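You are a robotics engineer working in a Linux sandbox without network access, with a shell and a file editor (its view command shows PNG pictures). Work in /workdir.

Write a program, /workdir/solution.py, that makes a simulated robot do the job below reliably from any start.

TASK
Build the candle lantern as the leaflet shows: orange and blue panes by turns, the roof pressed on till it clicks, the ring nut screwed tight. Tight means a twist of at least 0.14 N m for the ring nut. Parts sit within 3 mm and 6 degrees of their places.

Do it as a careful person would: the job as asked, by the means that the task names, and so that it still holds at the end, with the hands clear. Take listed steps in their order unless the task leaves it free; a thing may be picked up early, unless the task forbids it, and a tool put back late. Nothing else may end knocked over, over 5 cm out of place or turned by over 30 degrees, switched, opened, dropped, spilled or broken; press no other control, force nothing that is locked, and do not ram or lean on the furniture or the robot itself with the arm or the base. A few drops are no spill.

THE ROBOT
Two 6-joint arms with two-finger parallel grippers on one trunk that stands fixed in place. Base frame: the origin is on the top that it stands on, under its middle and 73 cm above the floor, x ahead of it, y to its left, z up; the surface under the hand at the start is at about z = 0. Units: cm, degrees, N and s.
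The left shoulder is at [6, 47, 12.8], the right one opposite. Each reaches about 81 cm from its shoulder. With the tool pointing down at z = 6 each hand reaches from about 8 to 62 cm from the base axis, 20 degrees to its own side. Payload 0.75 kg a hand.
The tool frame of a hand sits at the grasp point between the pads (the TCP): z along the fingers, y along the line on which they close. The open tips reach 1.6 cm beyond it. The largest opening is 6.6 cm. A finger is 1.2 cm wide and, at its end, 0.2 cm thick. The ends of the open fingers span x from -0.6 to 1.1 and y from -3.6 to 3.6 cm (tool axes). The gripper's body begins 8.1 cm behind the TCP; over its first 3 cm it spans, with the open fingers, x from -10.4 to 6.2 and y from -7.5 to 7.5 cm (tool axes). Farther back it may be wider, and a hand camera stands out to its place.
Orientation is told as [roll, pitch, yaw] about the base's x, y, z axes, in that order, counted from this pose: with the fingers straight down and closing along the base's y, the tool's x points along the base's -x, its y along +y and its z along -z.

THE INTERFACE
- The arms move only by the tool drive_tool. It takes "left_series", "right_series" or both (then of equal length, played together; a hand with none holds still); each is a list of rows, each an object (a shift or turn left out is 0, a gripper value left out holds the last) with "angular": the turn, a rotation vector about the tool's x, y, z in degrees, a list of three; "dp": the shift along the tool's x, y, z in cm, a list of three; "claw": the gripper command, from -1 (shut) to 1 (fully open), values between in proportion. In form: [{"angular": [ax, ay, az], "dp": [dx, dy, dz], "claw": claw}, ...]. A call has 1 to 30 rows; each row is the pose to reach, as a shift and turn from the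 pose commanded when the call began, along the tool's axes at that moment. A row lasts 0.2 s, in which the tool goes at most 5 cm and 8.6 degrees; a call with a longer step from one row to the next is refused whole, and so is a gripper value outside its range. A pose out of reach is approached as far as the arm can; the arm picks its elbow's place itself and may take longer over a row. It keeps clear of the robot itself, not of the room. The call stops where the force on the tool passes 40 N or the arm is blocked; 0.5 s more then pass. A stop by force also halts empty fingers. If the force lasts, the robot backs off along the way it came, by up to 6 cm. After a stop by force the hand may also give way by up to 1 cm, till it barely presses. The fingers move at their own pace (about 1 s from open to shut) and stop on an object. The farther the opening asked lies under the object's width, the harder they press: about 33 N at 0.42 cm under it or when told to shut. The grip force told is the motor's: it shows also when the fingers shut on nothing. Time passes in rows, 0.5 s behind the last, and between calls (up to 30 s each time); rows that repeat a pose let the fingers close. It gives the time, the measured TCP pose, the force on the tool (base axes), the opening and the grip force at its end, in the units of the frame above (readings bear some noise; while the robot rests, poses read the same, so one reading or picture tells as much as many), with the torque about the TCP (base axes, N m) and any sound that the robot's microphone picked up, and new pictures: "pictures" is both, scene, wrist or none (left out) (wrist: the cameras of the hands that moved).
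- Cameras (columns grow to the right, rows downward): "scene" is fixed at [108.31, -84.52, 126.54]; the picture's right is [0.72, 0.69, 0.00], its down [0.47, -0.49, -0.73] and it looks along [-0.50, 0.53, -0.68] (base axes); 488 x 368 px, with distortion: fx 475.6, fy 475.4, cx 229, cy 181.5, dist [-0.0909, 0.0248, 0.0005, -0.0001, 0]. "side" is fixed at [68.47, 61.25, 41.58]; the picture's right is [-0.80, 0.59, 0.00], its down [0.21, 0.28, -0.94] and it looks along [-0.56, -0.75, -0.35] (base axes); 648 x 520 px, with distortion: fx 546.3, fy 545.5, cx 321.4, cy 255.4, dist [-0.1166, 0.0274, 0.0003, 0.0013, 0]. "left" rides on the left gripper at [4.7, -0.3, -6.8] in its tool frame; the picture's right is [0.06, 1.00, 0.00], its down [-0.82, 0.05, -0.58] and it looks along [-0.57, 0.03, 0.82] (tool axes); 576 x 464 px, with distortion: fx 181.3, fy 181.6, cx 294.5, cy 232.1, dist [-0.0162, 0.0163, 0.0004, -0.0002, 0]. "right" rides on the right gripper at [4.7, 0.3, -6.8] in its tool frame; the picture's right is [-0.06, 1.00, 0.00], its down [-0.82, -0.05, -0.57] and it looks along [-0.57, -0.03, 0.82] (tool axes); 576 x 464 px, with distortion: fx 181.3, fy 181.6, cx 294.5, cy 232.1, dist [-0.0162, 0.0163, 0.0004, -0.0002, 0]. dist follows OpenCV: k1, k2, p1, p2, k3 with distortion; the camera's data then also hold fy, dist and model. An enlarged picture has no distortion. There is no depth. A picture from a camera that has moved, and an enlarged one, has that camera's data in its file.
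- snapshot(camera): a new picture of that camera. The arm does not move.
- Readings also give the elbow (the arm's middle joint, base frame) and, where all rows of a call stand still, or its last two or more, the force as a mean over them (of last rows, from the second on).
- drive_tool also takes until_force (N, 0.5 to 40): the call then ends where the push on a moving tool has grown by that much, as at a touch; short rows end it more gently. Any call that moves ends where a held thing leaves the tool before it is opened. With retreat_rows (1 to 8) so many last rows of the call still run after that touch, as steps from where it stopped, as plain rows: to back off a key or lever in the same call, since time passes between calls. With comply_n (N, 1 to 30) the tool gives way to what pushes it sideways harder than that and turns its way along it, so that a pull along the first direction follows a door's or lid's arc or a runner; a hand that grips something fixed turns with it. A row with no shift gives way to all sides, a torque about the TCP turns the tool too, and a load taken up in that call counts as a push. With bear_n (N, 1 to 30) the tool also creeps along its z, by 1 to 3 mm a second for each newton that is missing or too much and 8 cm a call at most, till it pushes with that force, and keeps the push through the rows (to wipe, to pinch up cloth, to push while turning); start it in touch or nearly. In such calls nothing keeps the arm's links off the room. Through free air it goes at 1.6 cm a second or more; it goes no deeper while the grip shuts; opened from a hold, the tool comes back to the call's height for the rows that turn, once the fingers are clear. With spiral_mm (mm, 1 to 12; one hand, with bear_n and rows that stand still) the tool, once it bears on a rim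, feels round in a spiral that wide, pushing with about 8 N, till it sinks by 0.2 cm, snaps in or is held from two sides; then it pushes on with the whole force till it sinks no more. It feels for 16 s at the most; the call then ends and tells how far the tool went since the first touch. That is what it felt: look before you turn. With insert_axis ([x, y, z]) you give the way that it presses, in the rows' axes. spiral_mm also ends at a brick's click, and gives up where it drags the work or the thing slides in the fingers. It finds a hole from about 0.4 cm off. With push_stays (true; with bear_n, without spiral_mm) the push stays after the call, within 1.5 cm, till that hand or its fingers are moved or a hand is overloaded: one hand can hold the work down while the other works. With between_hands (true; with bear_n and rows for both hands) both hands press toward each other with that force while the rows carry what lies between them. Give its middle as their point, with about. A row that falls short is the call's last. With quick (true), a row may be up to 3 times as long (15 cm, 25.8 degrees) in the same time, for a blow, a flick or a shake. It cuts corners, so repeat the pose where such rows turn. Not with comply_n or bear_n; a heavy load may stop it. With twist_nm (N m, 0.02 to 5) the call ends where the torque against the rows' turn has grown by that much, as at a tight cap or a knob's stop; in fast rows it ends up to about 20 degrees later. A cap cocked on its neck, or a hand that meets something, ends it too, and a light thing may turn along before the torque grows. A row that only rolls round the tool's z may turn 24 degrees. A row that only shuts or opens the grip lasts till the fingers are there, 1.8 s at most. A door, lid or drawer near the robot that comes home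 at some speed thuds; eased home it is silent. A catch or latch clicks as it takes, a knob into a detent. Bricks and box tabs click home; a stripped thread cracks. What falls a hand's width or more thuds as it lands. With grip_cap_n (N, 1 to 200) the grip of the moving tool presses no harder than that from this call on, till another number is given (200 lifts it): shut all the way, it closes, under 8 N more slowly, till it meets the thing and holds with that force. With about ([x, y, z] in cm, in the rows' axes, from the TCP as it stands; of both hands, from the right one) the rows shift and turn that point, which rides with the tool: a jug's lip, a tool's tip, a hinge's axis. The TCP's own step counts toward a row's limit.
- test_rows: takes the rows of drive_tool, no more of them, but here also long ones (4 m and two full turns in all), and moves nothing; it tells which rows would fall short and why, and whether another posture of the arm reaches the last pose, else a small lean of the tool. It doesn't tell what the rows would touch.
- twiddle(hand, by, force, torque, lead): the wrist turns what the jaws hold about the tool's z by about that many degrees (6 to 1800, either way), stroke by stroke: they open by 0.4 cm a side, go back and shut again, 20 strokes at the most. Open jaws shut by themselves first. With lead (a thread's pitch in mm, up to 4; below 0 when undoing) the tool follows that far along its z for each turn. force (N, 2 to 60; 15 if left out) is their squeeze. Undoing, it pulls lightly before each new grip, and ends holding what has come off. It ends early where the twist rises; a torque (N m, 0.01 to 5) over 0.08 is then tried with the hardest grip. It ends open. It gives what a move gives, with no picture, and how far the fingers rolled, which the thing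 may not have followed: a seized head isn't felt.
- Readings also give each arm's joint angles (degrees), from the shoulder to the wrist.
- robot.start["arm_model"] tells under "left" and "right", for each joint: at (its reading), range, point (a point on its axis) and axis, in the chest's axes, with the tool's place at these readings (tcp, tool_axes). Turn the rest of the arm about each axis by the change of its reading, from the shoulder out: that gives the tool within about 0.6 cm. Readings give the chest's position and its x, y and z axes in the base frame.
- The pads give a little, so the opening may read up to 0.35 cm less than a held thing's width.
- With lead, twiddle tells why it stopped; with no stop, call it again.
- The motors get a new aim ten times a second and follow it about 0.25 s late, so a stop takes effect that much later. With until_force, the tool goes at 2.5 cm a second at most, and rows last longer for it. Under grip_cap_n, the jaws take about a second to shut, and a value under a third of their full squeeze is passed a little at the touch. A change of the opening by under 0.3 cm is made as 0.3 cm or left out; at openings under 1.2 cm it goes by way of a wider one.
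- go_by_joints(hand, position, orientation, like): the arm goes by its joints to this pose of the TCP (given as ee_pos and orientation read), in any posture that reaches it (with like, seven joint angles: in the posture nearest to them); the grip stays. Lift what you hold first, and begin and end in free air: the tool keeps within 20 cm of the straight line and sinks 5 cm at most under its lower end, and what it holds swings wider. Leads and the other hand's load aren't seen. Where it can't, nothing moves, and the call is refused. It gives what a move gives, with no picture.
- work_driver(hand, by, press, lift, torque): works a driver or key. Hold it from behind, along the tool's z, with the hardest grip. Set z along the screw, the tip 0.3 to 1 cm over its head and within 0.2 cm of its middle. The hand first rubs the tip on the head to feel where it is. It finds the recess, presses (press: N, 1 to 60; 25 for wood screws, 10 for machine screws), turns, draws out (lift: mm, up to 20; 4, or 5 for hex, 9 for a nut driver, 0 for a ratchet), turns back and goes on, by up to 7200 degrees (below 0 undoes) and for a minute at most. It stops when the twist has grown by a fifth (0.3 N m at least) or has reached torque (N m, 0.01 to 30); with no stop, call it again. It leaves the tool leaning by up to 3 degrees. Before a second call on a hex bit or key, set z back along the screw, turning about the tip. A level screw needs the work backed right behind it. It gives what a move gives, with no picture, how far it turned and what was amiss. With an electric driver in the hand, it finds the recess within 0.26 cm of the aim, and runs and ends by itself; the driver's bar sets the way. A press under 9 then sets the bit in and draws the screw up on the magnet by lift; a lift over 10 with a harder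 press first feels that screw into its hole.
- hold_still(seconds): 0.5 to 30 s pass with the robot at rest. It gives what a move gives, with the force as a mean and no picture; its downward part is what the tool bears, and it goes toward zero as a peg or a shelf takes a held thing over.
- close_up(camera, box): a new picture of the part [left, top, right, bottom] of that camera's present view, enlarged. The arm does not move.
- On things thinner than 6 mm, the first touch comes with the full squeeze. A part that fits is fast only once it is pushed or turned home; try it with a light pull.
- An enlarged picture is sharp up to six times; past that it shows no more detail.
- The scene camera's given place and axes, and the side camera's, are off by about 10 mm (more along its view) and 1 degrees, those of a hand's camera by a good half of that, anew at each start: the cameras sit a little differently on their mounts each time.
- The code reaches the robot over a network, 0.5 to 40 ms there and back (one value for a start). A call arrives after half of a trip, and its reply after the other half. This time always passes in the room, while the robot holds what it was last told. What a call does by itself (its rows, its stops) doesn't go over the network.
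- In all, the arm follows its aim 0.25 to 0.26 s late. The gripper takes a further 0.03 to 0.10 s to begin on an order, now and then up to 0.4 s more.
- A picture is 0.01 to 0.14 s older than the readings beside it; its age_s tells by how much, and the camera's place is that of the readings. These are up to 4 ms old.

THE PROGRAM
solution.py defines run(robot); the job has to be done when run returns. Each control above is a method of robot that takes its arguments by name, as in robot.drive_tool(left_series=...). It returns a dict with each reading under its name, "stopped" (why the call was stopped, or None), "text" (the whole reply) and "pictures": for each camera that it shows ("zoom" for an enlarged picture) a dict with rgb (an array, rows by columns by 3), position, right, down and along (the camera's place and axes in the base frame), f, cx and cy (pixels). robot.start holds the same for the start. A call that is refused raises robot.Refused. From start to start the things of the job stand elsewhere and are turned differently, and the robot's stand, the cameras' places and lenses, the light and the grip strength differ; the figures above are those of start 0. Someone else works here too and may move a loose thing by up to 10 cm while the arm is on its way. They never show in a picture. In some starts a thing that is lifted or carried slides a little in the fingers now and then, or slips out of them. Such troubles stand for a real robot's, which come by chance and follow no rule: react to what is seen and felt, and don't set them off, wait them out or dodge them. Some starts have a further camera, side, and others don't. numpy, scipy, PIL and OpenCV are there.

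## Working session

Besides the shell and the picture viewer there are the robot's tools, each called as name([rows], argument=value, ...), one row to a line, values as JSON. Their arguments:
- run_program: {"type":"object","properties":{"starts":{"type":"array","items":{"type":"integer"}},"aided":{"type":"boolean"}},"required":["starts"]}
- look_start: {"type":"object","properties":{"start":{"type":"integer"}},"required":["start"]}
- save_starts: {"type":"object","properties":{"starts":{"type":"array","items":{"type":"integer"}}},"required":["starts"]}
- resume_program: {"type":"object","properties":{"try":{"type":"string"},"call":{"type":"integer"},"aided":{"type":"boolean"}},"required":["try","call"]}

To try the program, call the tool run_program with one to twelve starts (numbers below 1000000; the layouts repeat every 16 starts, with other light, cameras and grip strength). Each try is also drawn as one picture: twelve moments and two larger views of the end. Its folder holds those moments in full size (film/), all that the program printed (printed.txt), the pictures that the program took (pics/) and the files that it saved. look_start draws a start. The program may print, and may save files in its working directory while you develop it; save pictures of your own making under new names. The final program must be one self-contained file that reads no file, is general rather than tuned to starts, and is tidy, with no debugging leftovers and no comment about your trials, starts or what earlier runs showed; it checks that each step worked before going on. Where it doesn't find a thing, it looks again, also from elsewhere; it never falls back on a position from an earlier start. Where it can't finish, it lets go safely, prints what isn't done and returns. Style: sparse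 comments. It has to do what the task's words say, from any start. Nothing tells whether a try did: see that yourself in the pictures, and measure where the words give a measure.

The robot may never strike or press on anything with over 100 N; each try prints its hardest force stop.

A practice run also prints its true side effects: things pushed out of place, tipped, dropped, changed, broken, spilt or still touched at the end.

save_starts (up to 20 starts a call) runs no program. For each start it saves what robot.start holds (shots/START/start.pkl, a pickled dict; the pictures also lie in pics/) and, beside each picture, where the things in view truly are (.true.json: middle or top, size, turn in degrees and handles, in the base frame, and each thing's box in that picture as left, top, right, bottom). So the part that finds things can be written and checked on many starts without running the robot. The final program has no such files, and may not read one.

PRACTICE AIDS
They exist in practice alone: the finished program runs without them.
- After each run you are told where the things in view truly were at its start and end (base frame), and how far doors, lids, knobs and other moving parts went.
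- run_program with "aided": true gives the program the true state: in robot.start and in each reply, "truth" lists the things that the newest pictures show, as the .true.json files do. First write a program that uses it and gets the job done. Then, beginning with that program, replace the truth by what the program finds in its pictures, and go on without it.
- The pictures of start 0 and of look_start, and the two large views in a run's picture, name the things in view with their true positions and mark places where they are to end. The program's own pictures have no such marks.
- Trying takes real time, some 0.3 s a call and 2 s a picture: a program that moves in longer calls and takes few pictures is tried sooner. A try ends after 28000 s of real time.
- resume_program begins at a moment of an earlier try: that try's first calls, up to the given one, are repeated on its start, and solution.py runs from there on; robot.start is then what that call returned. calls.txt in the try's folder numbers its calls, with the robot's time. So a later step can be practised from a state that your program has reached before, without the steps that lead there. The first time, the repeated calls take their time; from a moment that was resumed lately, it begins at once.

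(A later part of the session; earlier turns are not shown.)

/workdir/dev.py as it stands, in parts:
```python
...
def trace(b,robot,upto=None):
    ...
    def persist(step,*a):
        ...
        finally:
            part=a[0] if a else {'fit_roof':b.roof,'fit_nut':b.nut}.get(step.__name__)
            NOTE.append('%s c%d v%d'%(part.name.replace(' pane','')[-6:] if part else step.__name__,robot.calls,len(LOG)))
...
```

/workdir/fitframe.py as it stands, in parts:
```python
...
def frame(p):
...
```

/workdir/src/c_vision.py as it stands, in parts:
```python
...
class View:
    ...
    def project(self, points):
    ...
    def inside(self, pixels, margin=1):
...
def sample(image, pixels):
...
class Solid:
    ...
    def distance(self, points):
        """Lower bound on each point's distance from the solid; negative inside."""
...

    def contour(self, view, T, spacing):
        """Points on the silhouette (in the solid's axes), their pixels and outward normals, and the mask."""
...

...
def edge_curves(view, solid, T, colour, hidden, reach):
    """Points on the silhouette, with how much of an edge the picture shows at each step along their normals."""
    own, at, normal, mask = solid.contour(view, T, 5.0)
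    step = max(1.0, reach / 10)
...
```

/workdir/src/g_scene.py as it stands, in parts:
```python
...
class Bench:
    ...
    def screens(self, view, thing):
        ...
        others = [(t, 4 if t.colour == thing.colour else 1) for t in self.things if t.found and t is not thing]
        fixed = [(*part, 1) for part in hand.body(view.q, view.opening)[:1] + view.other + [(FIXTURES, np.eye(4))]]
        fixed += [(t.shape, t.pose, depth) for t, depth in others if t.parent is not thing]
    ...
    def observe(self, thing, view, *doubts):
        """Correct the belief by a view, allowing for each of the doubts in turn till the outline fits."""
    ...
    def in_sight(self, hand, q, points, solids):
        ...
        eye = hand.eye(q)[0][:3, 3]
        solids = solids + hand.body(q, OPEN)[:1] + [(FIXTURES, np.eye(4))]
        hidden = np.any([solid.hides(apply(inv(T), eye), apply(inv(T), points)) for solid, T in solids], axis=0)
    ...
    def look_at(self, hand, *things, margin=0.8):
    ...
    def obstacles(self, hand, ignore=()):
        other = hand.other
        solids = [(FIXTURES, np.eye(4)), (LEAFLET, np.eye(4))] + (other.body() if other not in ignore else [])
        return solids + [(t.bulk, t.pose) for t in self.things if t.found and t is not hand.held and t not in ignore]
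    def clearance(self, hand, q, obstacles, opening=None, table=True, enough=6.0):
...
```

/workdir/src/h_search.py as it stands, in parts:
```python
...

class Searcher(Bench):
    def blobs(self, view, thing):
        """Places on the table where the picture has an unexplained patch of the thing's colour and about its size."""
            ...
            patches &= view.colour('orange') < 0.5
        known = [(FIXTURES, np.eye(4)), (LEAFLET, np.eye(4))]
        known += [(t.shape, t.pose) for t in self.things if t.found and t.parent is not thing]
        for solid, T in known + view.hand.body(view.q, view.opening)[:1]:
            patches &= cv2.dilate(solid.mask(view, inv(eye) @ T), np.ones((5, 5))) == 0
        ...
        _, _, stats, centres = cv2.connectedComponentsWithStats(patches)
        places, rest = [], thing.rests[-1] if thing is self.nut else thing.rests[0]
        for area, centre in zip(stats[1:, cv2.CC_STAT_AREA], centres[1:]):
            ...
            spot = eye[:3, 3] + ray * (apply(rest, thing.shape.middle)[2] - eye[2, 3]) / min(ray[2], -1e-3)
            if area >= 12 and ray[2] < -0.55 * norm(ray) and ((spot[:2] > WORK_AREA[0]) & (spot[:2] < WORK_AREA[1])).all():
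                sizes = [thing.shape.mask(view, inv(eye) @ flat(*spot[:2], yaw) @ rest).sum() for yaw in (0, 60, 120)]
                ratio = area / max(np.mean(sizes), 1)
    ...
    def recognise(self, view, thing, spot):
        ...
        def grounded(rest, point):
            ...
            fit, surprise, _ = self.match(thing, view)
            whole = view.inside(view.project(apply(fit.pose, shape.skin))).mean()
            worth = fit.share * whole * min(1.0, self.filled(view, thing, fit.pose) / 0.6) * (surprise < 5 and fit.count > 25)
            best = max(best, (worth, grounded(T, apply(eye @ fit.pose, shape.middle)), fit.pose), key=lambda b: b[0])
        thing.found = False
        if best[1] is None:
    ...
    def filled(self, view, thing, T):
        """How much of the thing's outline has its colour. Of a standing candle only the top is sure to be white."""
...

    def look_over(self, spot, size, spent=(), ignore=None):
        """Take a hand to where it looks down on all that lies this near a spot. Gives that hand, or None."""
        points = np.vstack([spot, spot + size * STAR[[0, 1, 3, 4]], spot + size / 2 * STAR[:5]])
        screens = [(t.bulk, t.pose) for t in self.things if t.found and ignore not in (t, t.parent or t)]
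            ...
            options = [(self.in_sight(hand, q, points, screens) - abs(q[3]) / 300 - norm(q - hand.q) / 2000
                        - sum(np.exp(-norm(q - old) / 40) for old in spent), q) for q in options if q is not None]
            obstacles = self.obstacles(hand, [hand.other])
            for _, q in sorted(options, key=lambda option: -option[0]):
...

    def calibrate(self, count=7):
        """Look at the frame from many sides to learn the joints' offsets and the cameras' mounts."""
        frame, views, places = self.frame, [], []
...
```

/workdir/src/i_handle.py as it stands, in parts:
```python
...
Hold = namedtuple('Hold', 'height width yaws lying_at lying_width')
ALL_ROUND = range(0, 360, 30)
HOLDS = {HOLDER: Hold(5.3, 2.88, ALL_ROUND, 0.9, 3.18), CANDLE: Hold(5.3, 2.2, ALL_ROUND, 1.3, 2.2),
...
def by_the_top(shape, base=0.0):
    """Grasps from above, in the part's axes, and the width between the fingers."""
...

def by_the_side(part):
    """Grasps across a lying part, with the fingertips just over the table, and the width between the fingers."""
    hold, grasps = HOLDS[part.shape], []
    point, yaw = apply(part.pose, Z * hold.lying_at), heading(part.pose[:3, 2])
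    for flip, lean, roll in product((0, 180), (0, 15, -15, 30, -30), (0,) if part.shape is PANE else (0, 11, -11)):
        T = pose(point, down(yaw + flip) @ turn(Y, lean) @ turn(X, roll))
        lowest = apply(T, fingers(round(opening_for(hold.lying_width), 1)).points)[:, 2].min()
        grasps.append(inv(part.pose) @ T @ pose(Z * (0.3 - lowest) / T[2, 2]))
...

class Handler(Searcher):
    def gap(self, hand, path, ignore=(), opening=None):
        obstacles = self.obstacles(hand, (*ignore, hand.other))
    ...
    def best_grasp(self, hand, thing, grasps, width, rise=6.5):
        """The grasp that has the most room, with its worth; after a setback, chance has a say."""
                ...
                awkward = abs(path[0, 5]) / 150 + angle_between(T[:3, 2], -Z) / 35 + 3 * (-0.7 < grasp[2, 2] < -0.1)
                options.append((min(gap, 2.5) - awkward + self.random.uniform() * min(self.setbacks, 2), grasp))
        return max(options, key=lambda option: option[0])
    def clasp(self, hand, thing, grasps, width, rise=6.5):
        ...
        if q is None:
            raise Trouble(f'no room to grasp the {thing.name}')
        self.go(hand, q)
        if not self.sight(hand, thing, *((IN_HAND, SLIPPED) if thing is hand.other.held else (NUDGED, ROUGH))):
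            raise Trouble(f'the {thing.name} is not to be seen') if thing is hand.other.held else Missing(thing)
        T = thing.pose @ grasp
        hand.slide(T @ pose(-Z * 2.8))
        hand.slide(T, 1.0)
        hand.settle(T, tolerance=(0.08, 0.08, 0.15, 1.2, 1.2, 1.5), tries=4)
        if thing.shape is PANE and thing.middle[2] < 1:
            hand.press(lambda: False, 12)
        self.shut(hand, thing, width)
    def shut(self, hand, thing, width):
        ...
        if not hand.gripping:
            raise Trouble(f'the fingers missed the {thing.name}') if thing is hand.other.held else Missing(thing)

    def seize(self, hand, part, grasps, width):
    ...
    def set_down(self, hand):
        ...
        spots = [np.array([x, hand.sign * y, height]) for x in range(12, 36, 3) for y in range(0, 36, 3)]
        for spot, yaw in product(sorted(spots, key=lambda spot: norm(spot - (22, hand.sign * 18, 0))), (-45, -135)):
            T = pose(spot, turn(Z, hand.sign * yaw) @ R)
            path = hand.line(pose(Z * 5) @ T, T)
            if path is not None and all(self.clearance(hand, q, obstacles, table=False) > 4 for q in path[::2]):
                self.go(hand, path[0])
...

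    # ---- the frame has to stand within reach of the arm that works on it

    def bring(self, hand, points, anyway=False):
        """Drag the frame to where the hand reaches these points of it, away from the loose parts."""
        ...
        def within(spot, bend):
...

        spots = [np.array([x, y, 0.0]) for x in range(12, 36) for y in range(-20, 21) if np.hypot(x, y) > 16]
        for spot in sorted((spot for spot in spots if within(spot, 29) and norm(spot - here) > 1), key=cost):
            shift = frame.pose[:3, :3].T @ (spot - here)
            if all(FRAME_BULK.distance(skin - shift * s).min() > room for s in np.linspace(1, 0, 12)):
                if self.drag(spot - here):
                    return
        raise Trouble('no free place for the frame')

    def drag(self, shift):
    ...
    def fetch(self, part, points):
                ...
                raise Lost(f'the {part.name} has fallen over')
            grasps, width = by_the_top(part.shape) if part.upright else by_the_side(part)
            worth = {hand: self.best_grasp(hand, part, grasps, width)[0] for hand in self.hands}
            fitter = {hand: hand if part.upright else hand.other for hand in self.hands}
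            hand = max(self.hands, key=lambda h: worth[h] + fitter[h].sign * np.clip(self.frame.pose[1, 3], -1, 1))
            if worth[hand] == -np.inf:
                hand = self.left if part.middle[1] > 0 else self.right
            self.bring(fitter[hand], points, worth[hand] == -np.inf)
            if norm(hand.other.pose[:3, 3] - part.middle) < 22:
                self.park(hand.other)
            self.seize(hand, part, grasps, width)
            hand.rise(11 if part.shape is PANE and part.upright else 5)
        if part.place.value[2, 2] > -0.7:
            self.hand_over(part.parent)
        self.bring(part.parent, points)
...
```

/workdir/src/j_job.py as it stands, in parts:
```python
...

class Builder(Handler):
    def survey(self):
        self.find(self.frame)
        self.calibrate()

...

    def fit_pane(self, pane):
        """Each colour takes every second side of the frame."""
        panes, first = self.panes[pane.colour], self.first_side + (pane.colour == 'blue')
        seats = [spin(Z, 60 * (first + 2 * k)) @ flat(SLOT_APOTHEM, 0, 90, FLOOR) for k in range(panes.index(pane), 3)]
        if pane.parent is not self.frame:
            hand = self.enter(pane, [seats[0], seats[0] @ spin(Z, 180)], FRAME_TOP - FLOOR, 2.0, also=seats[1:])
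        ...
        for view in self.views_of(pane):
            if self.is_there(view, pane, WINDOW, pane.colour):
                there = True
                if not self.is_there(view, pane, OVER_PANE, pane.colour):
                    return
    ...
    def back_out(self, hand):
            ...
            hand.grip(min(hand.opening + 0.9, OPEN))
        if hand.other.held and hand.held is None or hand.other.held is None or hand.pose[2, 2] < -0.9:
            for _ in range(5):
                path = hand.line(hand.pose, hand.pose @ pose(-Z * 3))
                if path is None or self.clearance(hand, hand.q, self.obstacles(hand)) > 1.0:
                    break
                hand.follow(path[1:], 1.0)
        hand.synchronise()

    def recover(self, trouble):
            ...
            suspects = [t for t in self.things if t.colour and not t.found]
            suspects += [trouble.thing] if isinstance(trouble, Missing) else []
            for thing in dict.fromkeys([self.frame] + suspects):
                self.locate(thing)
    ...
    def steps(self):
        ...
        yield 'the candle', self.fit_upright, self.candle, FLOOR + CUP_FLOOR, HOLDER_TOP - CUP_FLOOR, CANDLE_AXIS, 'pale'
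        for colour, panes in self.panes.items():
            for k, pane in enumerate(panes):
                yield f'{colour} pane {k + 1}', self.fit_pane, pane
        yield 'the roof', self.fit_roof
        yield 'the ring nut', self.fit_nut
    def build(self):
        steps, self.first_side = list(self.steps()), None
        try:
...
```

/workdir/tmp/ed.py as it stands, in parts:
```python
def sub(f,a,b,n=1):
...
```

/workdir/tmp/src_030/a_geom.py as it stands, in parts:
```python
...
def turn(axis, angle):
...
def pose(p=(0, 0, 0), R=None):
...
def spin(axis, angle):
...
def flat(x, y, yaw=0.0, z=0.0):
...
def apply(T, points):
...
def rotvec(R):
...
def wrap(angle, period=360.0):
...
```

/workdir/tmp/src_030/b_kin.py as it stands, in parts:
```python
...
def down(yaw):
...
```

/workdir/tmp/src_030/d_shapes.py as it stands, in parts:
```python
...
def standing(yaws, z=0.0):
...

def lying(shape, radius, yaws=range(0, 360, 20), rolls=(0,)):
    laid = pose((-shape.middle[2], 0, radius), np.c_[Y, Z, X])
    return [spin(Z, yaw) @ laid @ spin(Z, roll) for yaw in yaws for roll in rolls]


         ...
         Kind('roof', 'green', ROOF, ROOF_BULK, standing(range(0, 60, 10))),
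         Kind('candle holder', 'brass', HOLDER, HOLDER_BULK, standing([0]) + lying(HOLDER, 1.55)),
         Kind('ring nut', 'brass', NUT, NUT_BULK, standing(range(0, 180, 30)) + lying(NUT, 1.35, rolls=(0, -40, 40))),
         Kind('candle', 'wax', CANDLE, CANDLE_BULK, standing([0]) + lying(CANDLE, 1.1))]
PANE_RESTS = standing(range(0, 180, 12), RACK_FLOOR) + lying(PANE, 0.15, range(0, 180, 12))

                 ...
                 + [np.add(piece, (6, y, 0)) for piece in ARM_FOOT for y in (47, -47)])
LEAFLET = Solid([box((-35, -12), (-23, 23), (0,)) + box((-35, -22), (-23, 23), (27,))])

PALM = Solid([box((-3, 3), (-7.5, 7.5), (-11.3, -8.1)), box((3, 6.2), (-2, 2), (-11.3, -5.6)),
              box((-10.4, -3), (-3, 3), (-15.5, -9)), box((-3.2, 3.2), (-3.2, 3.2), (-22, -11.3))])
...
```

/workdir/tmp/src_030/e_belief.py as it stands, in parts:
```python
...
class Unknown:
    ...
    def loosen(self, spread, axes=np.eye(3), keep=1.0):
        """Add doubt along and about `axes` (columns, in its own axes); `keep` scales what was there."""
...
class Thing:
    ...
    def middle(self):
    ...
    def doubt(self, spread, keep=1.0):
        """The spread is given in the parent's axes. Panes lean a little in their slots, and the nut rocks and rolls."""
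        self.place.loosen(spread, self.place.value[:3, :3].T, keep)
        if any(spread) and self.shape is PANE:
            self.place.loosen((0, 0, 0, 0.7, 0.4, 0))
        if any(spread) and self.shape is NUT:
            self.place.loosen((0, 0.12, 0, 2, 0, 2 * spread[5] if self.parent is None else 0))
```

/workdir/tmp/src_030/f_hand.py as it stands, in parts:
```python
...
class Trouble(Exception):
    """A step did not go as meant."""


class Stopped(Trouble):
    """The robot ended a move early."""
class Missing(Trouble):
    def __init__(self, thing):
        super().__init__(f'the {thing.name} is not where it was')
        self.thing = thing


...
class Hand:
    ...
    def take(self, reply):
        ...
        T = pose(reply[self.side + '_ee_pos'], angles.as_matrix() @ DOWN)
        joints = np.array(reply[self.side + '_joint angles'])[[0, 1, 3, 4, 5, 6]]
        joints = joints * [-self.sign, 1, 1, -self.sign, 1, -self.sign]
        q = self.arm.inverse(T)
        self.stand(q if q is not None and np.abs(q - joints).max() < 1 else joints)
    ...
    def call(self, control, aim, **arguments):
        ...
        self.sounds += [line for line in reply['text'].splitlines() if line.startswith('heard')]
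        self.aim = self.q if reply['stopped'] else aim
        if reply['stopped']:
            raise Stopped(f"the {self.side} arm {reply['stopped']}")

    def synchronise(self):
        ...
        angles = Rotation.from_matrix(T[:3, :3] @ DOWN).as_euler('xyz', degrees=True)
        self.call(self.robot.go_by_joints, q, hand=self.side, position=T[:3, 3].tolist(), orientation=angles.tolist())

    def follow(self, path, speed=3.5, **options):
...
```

View /workdir/tmp/m.png

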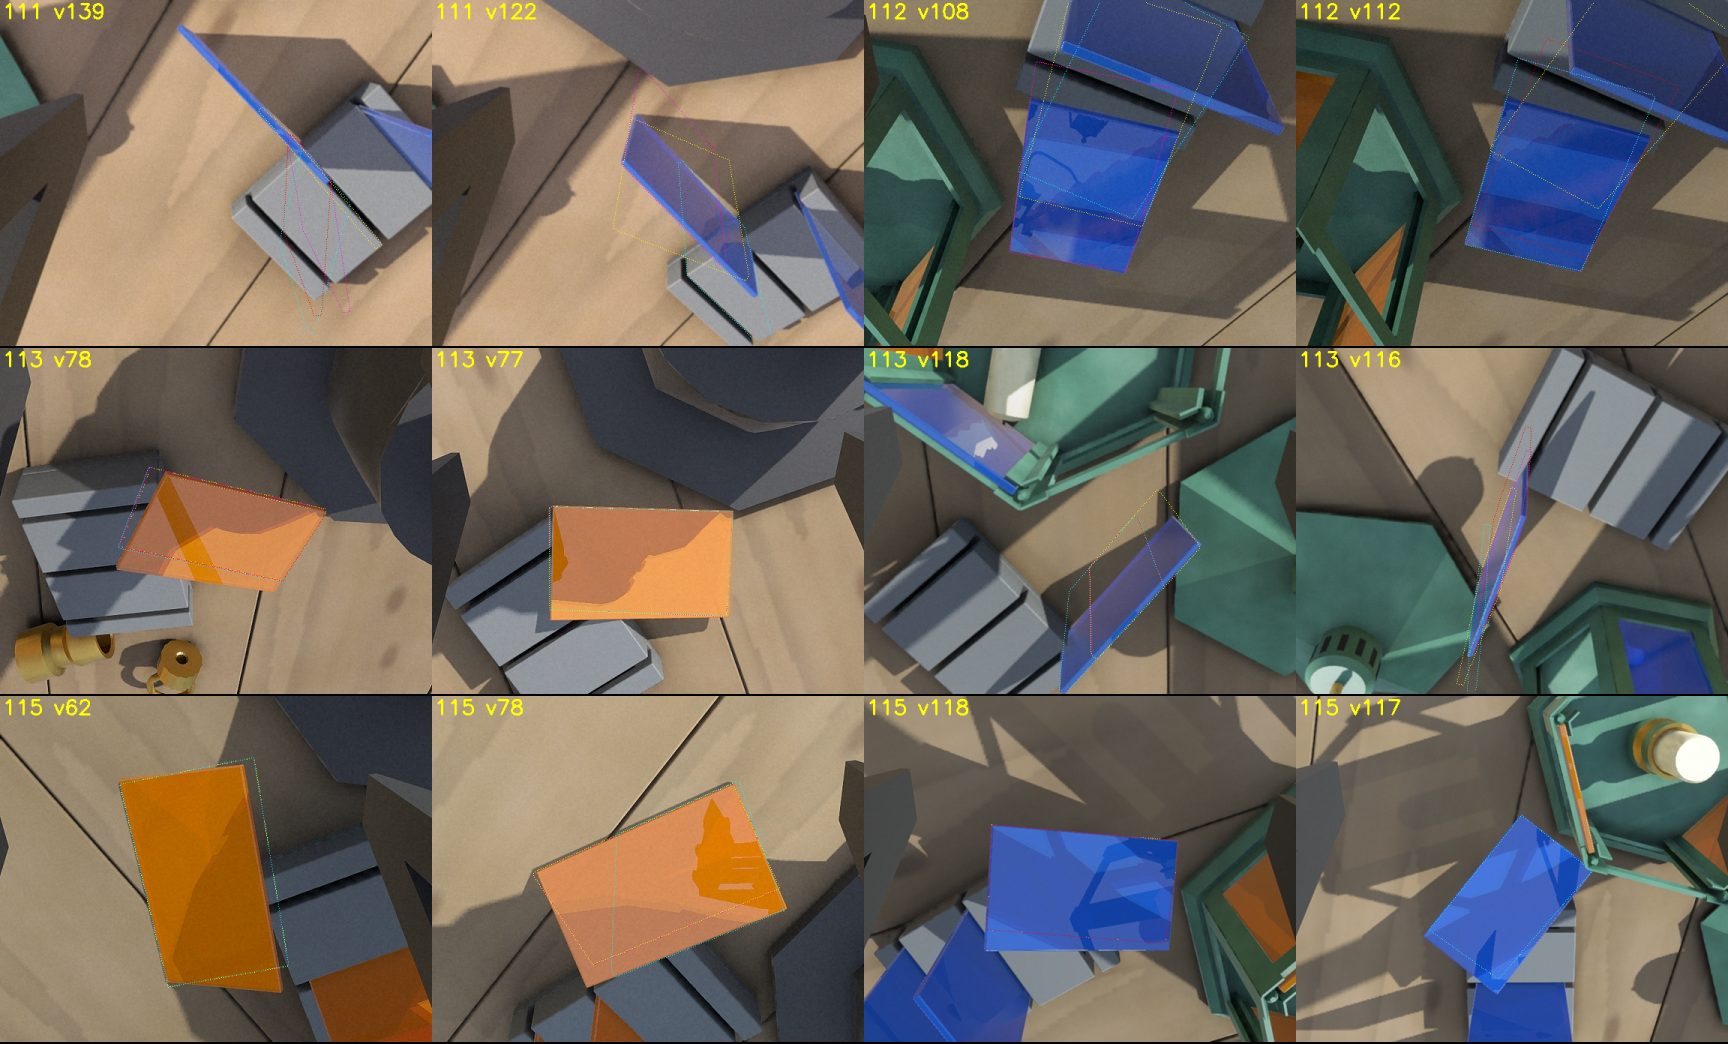

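```bash
cd /workdir && cat tmp/ed.py && rm -rf tmp/src_031 && cp -r src tmp/src_031
python3 - <<'E'
import sys; sys.path.insert(0,'tmp')
from ed import sub
# ---- shapes
sub('d_shapes','''def lying(shape, radius, yaws=range(0, 360, 20), rolls=(0,)):
    laid = pose((-shape.middle[2], 0, radius), np.c_[Y, Z, X])
    return [spin(Z, yaw) @ laid @ spin(Z, roll) for yaw in yaws for roll in rolls]
''','''def lying(shape, *attitudes):
    """Poses on the table, turned all round, for each (pitch from upright, roll about the shape's own axis)."""
    turned = [spin(Y, pitch) @ spin(Z, 90 + roll) @ pose(-shape.middle) for pitch, roll in attitudes]
    return [flat(0, 0, yaw, -apply(T, shape.points)[:, 2].min()) @ T for T in turned for yaw in range(0, 360, 20)]
''')
sub('d_shapes',"lying(HOLDER, 1.55)","lying(HOLDER, (90, 0))")
sub('d_shapes',"Kind('ring nut', 'brass', NUT, NUT_BULK, standing(range(0, 180, 30)) + lying(NUT, 1.35, rolls=(0, -40, 40))),",
 "Kind('ring nut', 'brass', NUT, NUT_BULK,\n              lying(NUT, (90, 0), (90, -40), (90, 40), (109, 0)) + standing(range(0, 180, 30))),")
sub('d_shapes',"lying(CANDLE, 1.1)","lying(CANDLE, (90, 0))")
sub('d_shapes',"lying(PANE, 0.15, range(0, 180, 12))","lying(PANE, (90, 0), (105, 0), (90, 27), (90, 90))")
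# ---- belief
sub('e_belief','''        """The spread is given in the parent's axes. Panes lean a little in their slots, and the nut rocks and rolls."""
        self.place.loosen(spread, self.place.value[:3, :3].T, keep)
        if any(spread) and self.shape is PANE:
            self.place.loosen((0, 0, 0, 0.7, 0.4, 0))
''','''        """The spread is given in the parent's axes. Panes lean, fallen ones widely, and the nut rocks and rolls."""
        self.place.loosen(spread, self.place.value[:3, :3].T, keep)
        if any(spread) and self.shape is PANE:
            fallen = self.parent is None and not self.upright and not keep
            self.place.loosen((0.4, 0.8, 0.4, 7, 7, 7) if fallen else (0, 0, 0, 0.7, 0.4, 0))
''')
# ---- hand
sub('f_hand','''    """A step did not go as meant."""
''','''    """A step did not go as meant; `thing` is what should be looked at before it is tried again."""

    def __init__(self, message, thing=None):
        super().__init__(message)
        self.thing = thing
''')
sub('f_hand','''        super().__init__(f'the {thing.name} is not where it was')
        self.thing = thing
''','''        super().__init__(f'the {thing.name} is not where it was', thing)
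''')
sub('f_hand','''        joints = np.array(reply[self.side + '_joint angles'])[[0, 1, 3, 4, 5, 6]]
        joints = joints * [-self.sign, 1, 1, -self.sign, 1, -self.sign]
''','''        self.posture = list(reply[self.side + '_joint angles'])
        joints = np.delete(self.posture, 2) * [-self.sign, 1, 1, -self.sign, 1, -self.sign]
''')
sub('f_hand','''        self.aim = self.q if reply['stopped'] else aim
        if reply['stopped']:
            raise Stopped(f"the {self.side} arm {reply['stopped']}")
''','''        stop = reply['stopped'] or np.abs(aim - self.q).max() > 6 and norm(self.force) < 12 and 'fell short'
        self.aim = self.q if stop else aim
        if stop:
            raise Stopped(f'the {self.side} arm {stop}')
''')
sub('f_hand','''        self.call(self.robot.go_by_joints, q, hand=self.side, position=T[:3, 3].tolist(), orientation=angles.tolist())
''','''        self.call(self.robot.go_by_joints, q, hand=self.side, position=T[:3, 3].tolist(), orientation=angles.tolist(),
                  like=self.posture)
''')
# ---- search
sub('h_search',"places, rest = [], thing.rests[-1] if thing is self.nut else thing.rests[0]","places, rest = [], thing.rests[0]")
sub('h_search','''            if area >= 12 and ray[2] < -0.55 * norm(ray) and ((spot[:2] > WORK_AREA[0]) & (spot[:2] < WORK_AREA[1])).all():
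''','''            if area >= 12 and ray[2] < -0.55 * norm(ray) and in_work_area(spot):
''')
sub('h_search','''class Searcher(Bench):
''','''def in_work_area(point, margin=0.0):
    return ((point[:2] > WORK_AREA[0] + margin) & (point[:2] < WORK_AREA[1] - margin)).all()


class Searcher(Bench):
    def room(self, thing, points):
        """How far these points of a thing are from all else that stands on the table."""
        solids = [(t.shape, t.pose) for t in self.things if t.found and thing not in (t, t.parent)]
        return min(solid.distance(apply(inv(T), points)).min() for solid, T in solids + FIXED)

''')
sub('h_search','''        known = [(FIXTURES, np.eye(4)), (LEAFLET, np.eye(4))]
        known += [(t.shape, t.pose) for t in self.things if t.found and t.parent is not thing]
''','''        known = FIXED + [(t.shape, t.pose) for t in self.things if t.found and t.parent is not thing]
''')
sub('h_search','''            whole = view.inside(view.project(apply(fit.pose, shape.skin))).mean()
            worth = fit.share * whole * min(1.0, self.filled(view, thing, fit.pose) / 0.6) * (surprise < 5 and fit.count > 25)
            best = max(best, (worth, grounded(T, apply(eye @ fit.pose, shape.middle)), fit.pose), key=lambda b: b[0])
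''','''            T = grounded(T, apply(eye @ fit.pose, shape.middle))
            if surprise < 5 and fit.count > 25 and self.room(thing, apply(T, [shape.middle])) > 0:
                whole = view.inside(view.project(apply(fit.pose, shape.skin))).mean()
                unscreened = fit.count / max(len(shape.contour(view, fit.pose)[0]), 1)
                worth = fit.share * whole * min(1.0, unscreened / 0.55) * min(1.0, self.filled(view, thing, fit.pose) / 0.6)
                best = max(best, (worth, T, fit.pose), key=lambda b: b[0])
''')
sub('c_vision',"def contour(self, view, T, spacing):","def contour(self, view, T, spacing=5.0):")
sub('c_vision',"solid.contour(view, T, 5.0)","solid.contour(view, T)")
sub('d_shapes','''+ box((-35, -22), (-23, 23), (27,))])
''','''+ box((-35, -22), (-23, 23), (27,))])
FIXED = [(FIXTURES, np.eye(4)), (LEAFLET, np.eye(4))]
''')
sub('g_scene',"solids = [(FIXTURES, np.eye(4)), (LEAFLET, np.eye(4))] + (other.body()","solids = FIXED + (other.body()")
sub('g_scene',"view.other + [(FIXTURES, np.eye(4))]]","view.other + FIXED[:1]]")
sub('g_scene',"hand.body(q, OPEN)[:1] + [(FIXTURES, np.eye(4))]","hand.body(q, OPEN)[:1] + FIXED[:1]")
sub('h_search','''    def look_over(self, spot, size, spent=(), ignore=None):
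        """Take a hand to where it looks down on all that lies this near a spot. Gives that hand, or None."""
''','''    def look_over(self, spot, size, spent=(), ignore=None, across=(0, 0, 0)):
        """Take a hand to where it looks down on all that lies this near a spot. Gives that hand, or None."""
''')
sub('h_search','''                        - sum(np.exp(-norm(q - old) / 40) for old in spent), q) for q in options if q is not None]
''','''                        - abs((hand.eye(q)[0][:3, 3] - spot) @ across) / 8
                        - sum(np.exp(-norm(q - old) / 40) for old in spent), q) for q in options if q is not None]
''')
sub('h_search','''    def calibrate(self, count=7):
''','''    def find_wick(self):
        """The ends of a lying candle differ only by the wick, a dark streak. Put the pose's top at that end."""
        candle, spent, streaks = self.candle, [], np.zeros(2)
        ends = np.eye(4), pose(Z * 5.6, turn(X, 180))
        for _ in range(3):
            hand = self.look_over(candle.middle, 5.0, spent, candle, across=candle.pose[:3, 2])
            view = hand and self.look_at(hand, candle, margin=1.5)
            if not (view and self.observe(candle, view, NUDGED, ROUGH)):
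                raise Missing(candle)
            for k, end in enumerate(ends):
                wick = apply(inv(hand.eye()[0]) @ candle.pose @ end, np.outer(np.linspace(5.95, 6.25, 5), Z))
                aside = np.cross(wick[0], wick[1])
                before, on, beyond = sample(view.light, view.project([wick + s * aside / norm(aside) for s in (-0.25, 0, 0.25)]))
                streaks[k] += np.clip(np.median(np.minimum(before, beyond) - on), 0, 0.3)
            spent.append(hand.q)
        candle.put(None, candle.pose @ ends[streaks.argmax()], NUDGED)

    def calibrate(self, count=7):
''')
# ---- handling
sub('i_handle',"ALL_ROUND = range(0, 360, 30)","ALL_ROUND = range(0, 360, 20)")
sub('i_handle','''    hold, grasps = HOLDS[part.shape], []
''','''    hold, grasps = HOLDS[part.shape], []
    if on_edge(part):
        side = spin(Y, 90 * np.sign(part.pose[2, 0]))
        return [pose(Z * hold.lying_at) @ side @ pose(Z * 2.75, down(yaw)) for yaw in hold.yaws], hold.width
''')
sub('i_handle','''def by_the_side(part):
''','''def on_edge(part):
    return part.shape is PANE and abs(part.pose[2, 0]) > 0.8


def by_the_side(part):
''')
sub('i_handle','''                options.append((min(gap, 2.5) - awkward + self''','''                folded = max(path[-1, 2] - 156 + min(abs(wrap(path[-1, 5], 180)), 45) / 5, 0)  # the hand nears the upper arm
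                options.append((min(gap, 2.5) - awkward - folded + self''')
sub('i_handle','''            raise Trouble(f'no room to grasp the {thing.name}')
''','''            raise Trouble(f'no room to grasp the {thing.name}', thing)
''')
sub('i_handle','''            raise Trouble(f'the {thing.name} is not to be seen') if thing is hand.other.held else Missing(thing)
        T = thing.pose @ grasp
''','''            raise Missing(thing)
        T = thing.pose @ grasp
        if thing.parent is None and not thing.upright:  # its roll may have been seen anew
            T = min((thing.pose @ g for g in by_the_side(thing)[0]), key=lambda T: norm(rotvec(T @ inv(hand.pose))))
''')
sub('i_handle','''        if thing.shape is PANE and thing.middle[2] < 1:
''','''        if norm(hand.pose[:3, 3] - T[:3, 3]) > 0.7:
            raise Trouble(f'the {hand.side} hand does not get to the {thing.name}', thing)
        if thing.shape is PANE and thing.middle[2] < 1:
''')
sub('i_handle','''            raise Trouble(f'the fingers missed the {thing.name}') if thing is hand.other.held else Missing(thing)
''','''            raise Trouble(f'the fingers missed the {thing.name}', thing)
''')
sub('i_handle','''        for spot, yaw in product(sorted(spots, key=lambda spot: norm(spot - (22, hand.sign * 18, 0))), (-45, -135)):
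''','''        spots.sort(key=lambda spot: norm(spot - (22, hand.sign * 18, 0)))
        for margin, spot, yaw in product((4.0, 1.0), spots, (-45, -135)):
''')
sub('i_handle',"table=False) > 4 for q in path[::2]):","table=False) > margin for q in path[::2]):")
sub('i_handle','''    # ---- the frame has to stand''','''    def rake(self, pane):
        """Draw a fallen pane by the fingertips off what it leans on or lies against. Tells whether that was possible."""
        skin, options = apply(pane.pose, PANE.skin), []
        for way in map(toward, ALL_ROUND):
            rooms = [self.room(pane, skin + way * distance) for distance in (0, 1, 2, 4, 6, 8)]
            if min(rooms) > rooms[0] - 0.2 and in_work_area(pane.middle + way * 8, 9):
                spot = min(apply(pane.pose, box((-1.6, 0, 1.6), (0,), (1.5, 5, 8.5))), key=lambda p: p[2] - 0.1 * p @ way)
                for hand, yaw in product(self.hands, range(0, 360, 45)):
                    T = pose(spot + Z * 1.8, down(yaw))
                    paths = [hand.line(pose(Z * 4) @ T, T, 2.0), hand.line(T, pose(way * 8) @ T, 2.0)]
                    if all(path is not None for path in paths):
                        path = np.vstack(paths)
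                        gap = self.gap(hand, path, (pane,), 0)
                        if gap > 0.5 and overfolded(path) < 1:
                            worth = rooms[-1] + min(gap, 2.5) + self.random.uniform() * self.setbacks
                            options.append((worth, hand, T, way))
        if not options:
            return False
        _, hand, T, way = max(options, key=lambda option: option[0])
        hand.grip(0)
        self.go(hand, hand.joints_for(pose(Z * 4) @ T, bend=10.0))
        hand.slide(pose(Z * 0.8) @ T, 1.0)
        hand.press(lambda: False, 7)
        start = hand.pose
        hand.slide(pose((*(start[:2, 3] + way[:2] * 8), 1.4), start[:3, :3]), 0.6)
        hand.rise(6)
        pane.put(None, pose(way * 8) @ pane.pose, ROUGH)
        return True

    # ---- the frame has to stand''')
sub('i_handle','''                folded = max(path[-1, 2] - 156 + min(abs(wrap(path[-1, 5], 180)), 45) / 5, 0)  # the hand nears the upper arm
                options.append((min(gap, 2.5) - awkward - folded + self.random.uniform() * min(self.setbacks, 2), grasp))
''','''                chance = self.random.uniform() * min(self.setbacks, 2)
                options.append((min(gap, 2.5) - awkward - overfolded(path) + chance, grasp))
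''')
sub('i_handle','''class Handler(Searcher):
''','''def overfolded(path):
    """By how much the elbow bends past where the hand, as it is rolled, comes too near the upper arm."""
    return max((path[:, 2] - 156 + np.minimum(np.abs(wrap(path[:, 5], 180)), 45) / 5).max(), 0)


class Handler(Searcher):
''')
sub('i_handle','''        spots = [np.array([x, y, 0.0]) for x in range(12, 36) for y in range(-20, 21) if np.hypot(x, y) > 16]
        for spot in sorted((spot for spot in spots if within(spot, 29) and norm(spot - here) > 1), key=cost):
            shift = frame.pose[:3, :3].T @ (spot - here)
            if all(FRAME_BULK.distance(skin - shift * s).min() > room for s in np.linspace(1, 0, 12)):
                if self.drag(spot - here):
                    return
        raise Trouble('no free place for the frame')
''','''        def clear(a, b):
            return all(FRAME_BULK.distance(skin - (spot - here) @ frame.pose[:3, :3]).min() > room
                       for spot in np.linspace(b, a, 12))

        spots = [np.array([x, y, 0.0]) for x in range(12, 36) for y in range(-20, 21) if np.hypot(x, y) > 16]
        goals = sorted((spot for spot in spots if within(spot, 29) and norm(spot - here) > 1), key=cost)
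        if any(clear(here, goal) and self.drag(goal - here) for goal in goals):
            return
        for via in sorted(spots[::5], key=lambda spot: norm(spot - here)):
            if norm(via - here) > 3 and clear(here, via) and any(clear(via, goal) for goal in goals[::4]) and self.drag(via - here):
                raise Trouble('the frame has to go round a part')
        raise Trouble('no free place for the frame')
''')
sub('i_handle','''            grasps, width = by_the_top(part.shape) if part.upright else by_the_side(part)
            worth = {hand: self.best_grasp(hand, part, grasps, width)[0] for hand in self.hands}
            fitter = {hand: hand if part.upright else hand.other for hand in self.hands}
            hand = max(self.hands, key=lambda h: worth[h] + fitter[h].sign * np.clip(self.frame.pose[1, 3], -1, 1))
            if worth[hand] == -np.inf:
                hand = self.left if part.middle[1] > 0 else self.right
            self.bring(fitter[hand], points, worth[hand] == -np.inf)
''','''            if part is self.candle and not part.upright:
                self.find_wick()
            grasps, width = by_the_top(part.shape) if part.upright else by_the_side(part)
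            worth = {hand: self.best_grasp(hand, part, grasps, width)[0] for hand in self.hands}
            fitter = {hand: hand if part.upright else hand.other for hand in self.hands}
            hand = max(self.hands, key=lambda h: worth[h] + fitter[h].sign * np.clip(self.frame.pose[1, 3], -1, 1))
            cramped = worth[hand] == -np.inf
            if part.shape is PANE and abs(part.pose[2, 1]) > 0.6 and (worth[hand] < -2 or part.middle[2] > 0.9):
                if self.rake(part):
                    raise Missing(part)
            if cramped:
                hand = self.left if part.middle[1] > 0 else self.right
            self.bring(fitter[hand], points, cramped and norm((part.middle - self.frame.middle)[:2]) < 20)
''')
sub('i_handle','''            hand.rise(11 if part.shape is PANE and part.upright else 5)
''','''            hand.rise(11 if part.shape is PANE and part.upright else 5)
            hand.synchronise()
''')
# ---- job
sub('j_job','''    def fit_pane(self, pane):
        """Each colour takes every second side of the frame."""
        panes, first = self.panes[pane.colour], self.first_side + (pane.colour == 'blue')
        seats = [spin(Z, 60 * (first + 2 * k)) @ flat(SLOT_APOTHEM, 0, 90, FLOOR) for k in range(panes.index(pane), 3)]
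''','''    def fit_pane(self, colour, number):
        """Each colour takes every second side of the frame. A fallen pane waits till its rack is empty."""
        panes, first = self.panes[colour], self.first_side + (colour == 'blue')
        panes[number:] = sorted(panes[number:], key=lambda pane: (pane.parent is None, pane.slot is None))
        pane = panes[number]
        seats = [spin(Z, 60 * (first + 2 * k)) @ flat(SLOT_APOTHEM, 0, 90, FLOOR) for k in range(number, 3)]
''')
sub('j_job',"WINDOW, pane.colour)","WINDOW, colour)"); sub('j_job',"OVER_PANE, pane.colour)","OVER_PANE, colour)")
sub('j_job','''        for colour, panes in self.panes.items():
            for k, pane in enumerate(panes):
                yield f'{colour} pane {k + 1}', self.fit_pane, pane
''','''        for colour, number in product(self.panes, range(3)):
            yield f'{colour} pane {number + 1}', self.fit_pane, colour, number
''')
sub('j_job','''        if hand.other.held and hand.held is None or hand.other.held is None or hand.pose[2, 2] < -0.9:
            for _ in range(5):
                path = hand.line(hand.pose, hand.pose @ pose(-Z * 3))
                if path is None or self.clearance(hand, hand.q, self.obstacles(hand)) > 1.0:
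                    break
                hand.follow(path[1:], 1.0)
''','''        for _ in range(5):
            path = hand.line(hand.pose, hand.pose @ pose(-Z * 3))
            if path is None or self.clearance(hand, hand.q, self.obstacles(hand)) > 1.0:
                break
            hand.follow(path[1:], 1.0)
''')
sub('j_job','''            suspects += [trouble.thing] if isinstance(trouble, Missing) else []
''','''            suspects += [trouble.thing] if trouble.thing and trouble.thing.parent not in self.hands else []
''')
sub('j_job','''class Builder(Handler):
''','''class Builder(Handler):
    first_side = None  # the side of the frame that takes the first pane, known once the parts are found

''')
sub('j_job',"steps, self.first_side = list(self.steps()), None","steps = list(self.steps())")
E
sed -i "s/            part=a\[0\] if a else/            part=(b.panes[a[0]][a[1]] if isinstance(a[0],str) else a[0]) if a else/" dev.py; grep -n "part=(b.panes" dev.py; cat mock.py tmp/mk.sh
```

```text
def sub(f,a,b,n=1):
    f='/workdir/src/'+f; s=open(f).read(); assert s.count(a)>=1,(f,a); assert n==0 or s.count(a)==1,(f,a,'many'); open(f,'w').write(s.replace(a,b))
115:            part=(b.panes[a[0]][a[1]] if isinstance(a[0],str) else a[0]) if a else {'fit_roof':b.roof,'fit_nut':b.nut}.get(step.__name__)
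# planning-only mock: ideal perception, play-operator arm. usage: mock.py mode layouts...
import sys,json,types; sys.path.insert(0,'/workdir')
import dev
from dev import *
def layout(n):
    out=[]
    for f in glob.glob(f'/workdir/shots/{n}/pics/*.true.json'):
        t=json.load(open(f)); t=t.get('things',t) if isinstance(t,dict) else t
        for x in t:
            if not any(o['name']==x['name'] and o['centre']==x['centre'] for o in out): out.append(x)
    return out
class Fake:
    class Refused(Exception): pass
    def __init__(s,n): s.start=pickle.load(open(f'/workdir/shots/{n}/start.pkl','rb')); s.calls=0; s.rows=0
def fsend(h,commands,**kw):
    h.robot.calls+=1; h.robot.rows+=len(commands)
    for c in commands:
        lo=2*h.q-h.command_for(h.q,1)-h.q+c; hi=2*h.q-h.command_for(h.q,-1)-h.q+c
        h.q=np.clip(h.q,lo,hi); h.aim=np.asarray(c,float)
def fgrip(h,opening):
    h.claw=float(np.clip(opening/3.3-1,-1,1)); h.opening=opening or h.width; h.robot.calls+=2
def fpress(h,done,limit):
    h.force=np.array([0,0,25.]); h.sounds.append('snap' if Hand.bench.roof.parent is Hand.bench.frame else '')
    for _ in range(8):
        if done() or not (h.held and h.held.seat is not None): break
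        h.q=h.joints_for(pose(-Z*.25)@h.pose,5); h.aim=h.q
    r=done(); h.force=np.zeros(3); return r
def fwind(h,roll):
    h.turned=getattr(h,'turned',0)+roll-h.q[5]; h.q=np.r_[h.q[:5],roll]; h.aim=h.q; h.torque=np.array([0,0,1.]); return h.turned>2400
Hand.send,Hand.grip,Hand.press,Hand.wind=fsend,fgrip,fpress,fwind
Hand.synchronise=lambda h: None
def flook(h,points=None): h.robot.looks=getattr(h.robot,'looks',0)+1; return types.SimpleNamespace(hand=h)
Hand.look=flook
Bench.observe=lambda *a: True
Builder.is_there=lambda b,v,part,points,c: points is not OVER_PANE
Builder.survey=lambda b: None
_drag=Handler.drag
def ldrag(b,shift):
    r=_drag(b,shift)
    if r: b.note.append('drag(%.0f,%.0f)'%tuple(b.frame.pose[:2,3]))
    return r
Handler.drag=ldrag
_seize=Handler.seize
def lseize(b,hand,part,g,w):
    _seize(b,hand,part,g,w); t=angle_between(hand.pose[:3,2],-Z)
    if 'pane' not in part.name or t>5: b.note.append(part.name.split()[-1][:4]+':'+hand.side[0]+('~%.0f'%t if t>5 else ''))
Handler.seize=lseize
_post=Handler.post_watcher
def lpost(b,hand,part,T,path,again=False):
    w0=hand.other.eye()[0][:3,3]-T[:3,3]; _post(b,hand,part,T,path,again); w1=hand.other.eye()[0][:3,3]-T[:3,3]
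    if again: b.note.append('sep%.0f/d%.0f'%(abs(wrap(heading(w1)-heading(w0),360)),norm(w1)))
Handler.post_watcher=lpost
def trial(n,mode,rs):
    r=Fake(n); b=Builder(r); b.note=[]; miss=seed(b,layout(n)); rng=np.random.default_rng(rs)
    for c in b.panes:
        for p in b.panes[c]: p.slot=None
    for t in b.things:
        if not t.found: t.put(None,flat(10,-12 if t.colour=='brass' else 12)@t.rests[-1 if t is b.nut else 0],NUDGED)
    def scatter(t,rest):
        for _ in range(500):
            T=flat(*(t.middle[:2]+rng.uniform(0,10)*toward(rng.uniform(0,360))[:2]),rng.uniform(0,360))@rest
            pts=apply(T,t.bulk.skin)
            if all(s.distance(apply(inv(S),pts)).min()>1.5 for s,S in [(FIXTURES,np.eye(4)),(LEAFLET,np.eye(4))]+[(o.bulk,o.pose) for o in b.things if o is not t]) and pts[:,0].max()<40: t.put(None,T,NUDGED); return
    if 'm' in mode:
        for t in (b.frame,b.roof,b.holder,b.candle): scatter(t,np.eye(4))
        scatter(b.nut,lying(NUT,1.35)[0])
    if 'l' in mode:
        for t in (b.holder,b.candle,b.panes['orange'][2],b.panes['blue'][2]): scatter(t,t.rests[-1])
    t=time.process_time(); b.build()
    print(n,miss or '','calls',r.calls,'looks',r.looks,'cpu %.0f'%(time.process_time()-t),' '.join(b.note),flush=True)
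if __name__=='__main__':
    for n in map(int,sys.argv[2:]): trial(n%16,sys.argv[1],n)
#!/bin/bash
# mk.sh mode from to
cd /workdir; a=$2; z=$3; m=$(( (a+z)/2 ))
timeout 570 python3 mock.py $1 $(seq $a $m) > tmp/o1.txt 2>&1 &
timeout 570 python3 mock.py $1 $(seq $((m+1)) $z) > tmp/o2.txt 2>&1; wait
cat tmp/o1.txt tmp/o2.txt | grep -v "is built" | uniq -c | sed 's/Not done: \([^,]*\).*/@\1/; s/^ *//; s/Trying again/T/' | cut -c1-200Traceback (most recent call last):
  File "<stdin>", line 4, in <module>
  File "/workdir/tmp/ed.py", line 2, in sub
    f='/workdir/src/'+f; s=open(f).read(); assert s.count(a)>=1,(f,a); assert n==0 or s.count(a)==1,(f,a,'many'); open(f,'w').write(s.replace(a,b))
                           ~~~~^^^
FileNotFoundError: [Errno 2] No such file or directory: '/workdir/src/d_shapes'
```

```bash
cd /workdir && d=$(ls -dt /tmp/bash_jobs.$UID/*/ | sed -n 2p); ls -la $d; cat > tmp/ed.py <<'E'
def sub(f,a,b,n=1):
    f='/workdir/src/'+f+('' if f.endswith('.py') else '.py'); s=open(f).read()
    if s.count(a)<1 or n and s.count(a)>1: print('NOT DONE',s.count(a),f,a[:80]); return
    open(f,'w').write(s.replace(a,b))
E
```

```text
total 120
drwxr-xr-x  9 agent agent 4096 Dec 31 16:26 .
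drwxr-xr-x 22 root  root  4096 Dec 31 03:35 ..
drwxr-xr-x  2 agent agent 4096 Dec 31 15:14 __pycache__
-rw-r--r--  1 agent agent 1640 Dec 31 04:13 batch.py
-rw-r--r--  1 agent agent 2356 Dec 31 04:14 batch2.py
-rw-r--r--  1 agent agent  130 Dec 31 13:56 build.py
-rw-r--r--  1 agent agent 2152 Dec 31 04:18 colstat.py
-rw-r--r--  1 agent agent 8996 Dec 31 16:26 dev.py
-rw-r--r--  1 agent agent 1601 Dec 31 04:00 devlib.py
-rw-r--r--  1 agent agent  722 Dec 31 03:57 fitarm.py
-rw-r--r--  1 agent agent 1941 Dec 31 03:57 fitarm2.py
-rw-r--r--  1 agent agent 2627 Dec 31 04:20 fitdims.py
-rw-r--r--  1 agent agent 3838 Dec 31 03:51 fitframe.py
-rw-r--r--  1 agent agent 2532 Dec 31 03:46 lab.py
-rw-r--r--  1 agent agent 3784 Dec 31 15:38 mock.py
-rw-r--r--  1 agent agent  718 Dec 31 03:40 mont.py
-rw-r--r--  1 agent agent 2038 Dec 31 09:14 offline.py
drwxr-xr-x  2 agent agent 4096 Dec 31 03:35 pics
-rw-r--r--  1 agent agent 1236 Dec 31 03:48 plot.py
drwxr-xr-x 76 agent agent 4096 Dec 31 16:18 runs
drwxr-xr-x 18 agent agent 4096 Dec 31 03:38 shots
-rw-r--r--  1 agent agent 1662 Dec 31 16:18 solution.py
drwxr-xr-x  2 agent agent 4096 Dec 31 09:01 src
drwxr-xr-x  3 agent agent 4096 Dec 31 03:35 start0
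-rw-r--r--  1 agent agent  127 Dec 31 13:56 stub.sh
drwxr-xr-x  6 agent agent 4096 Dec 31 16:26 tmp
```

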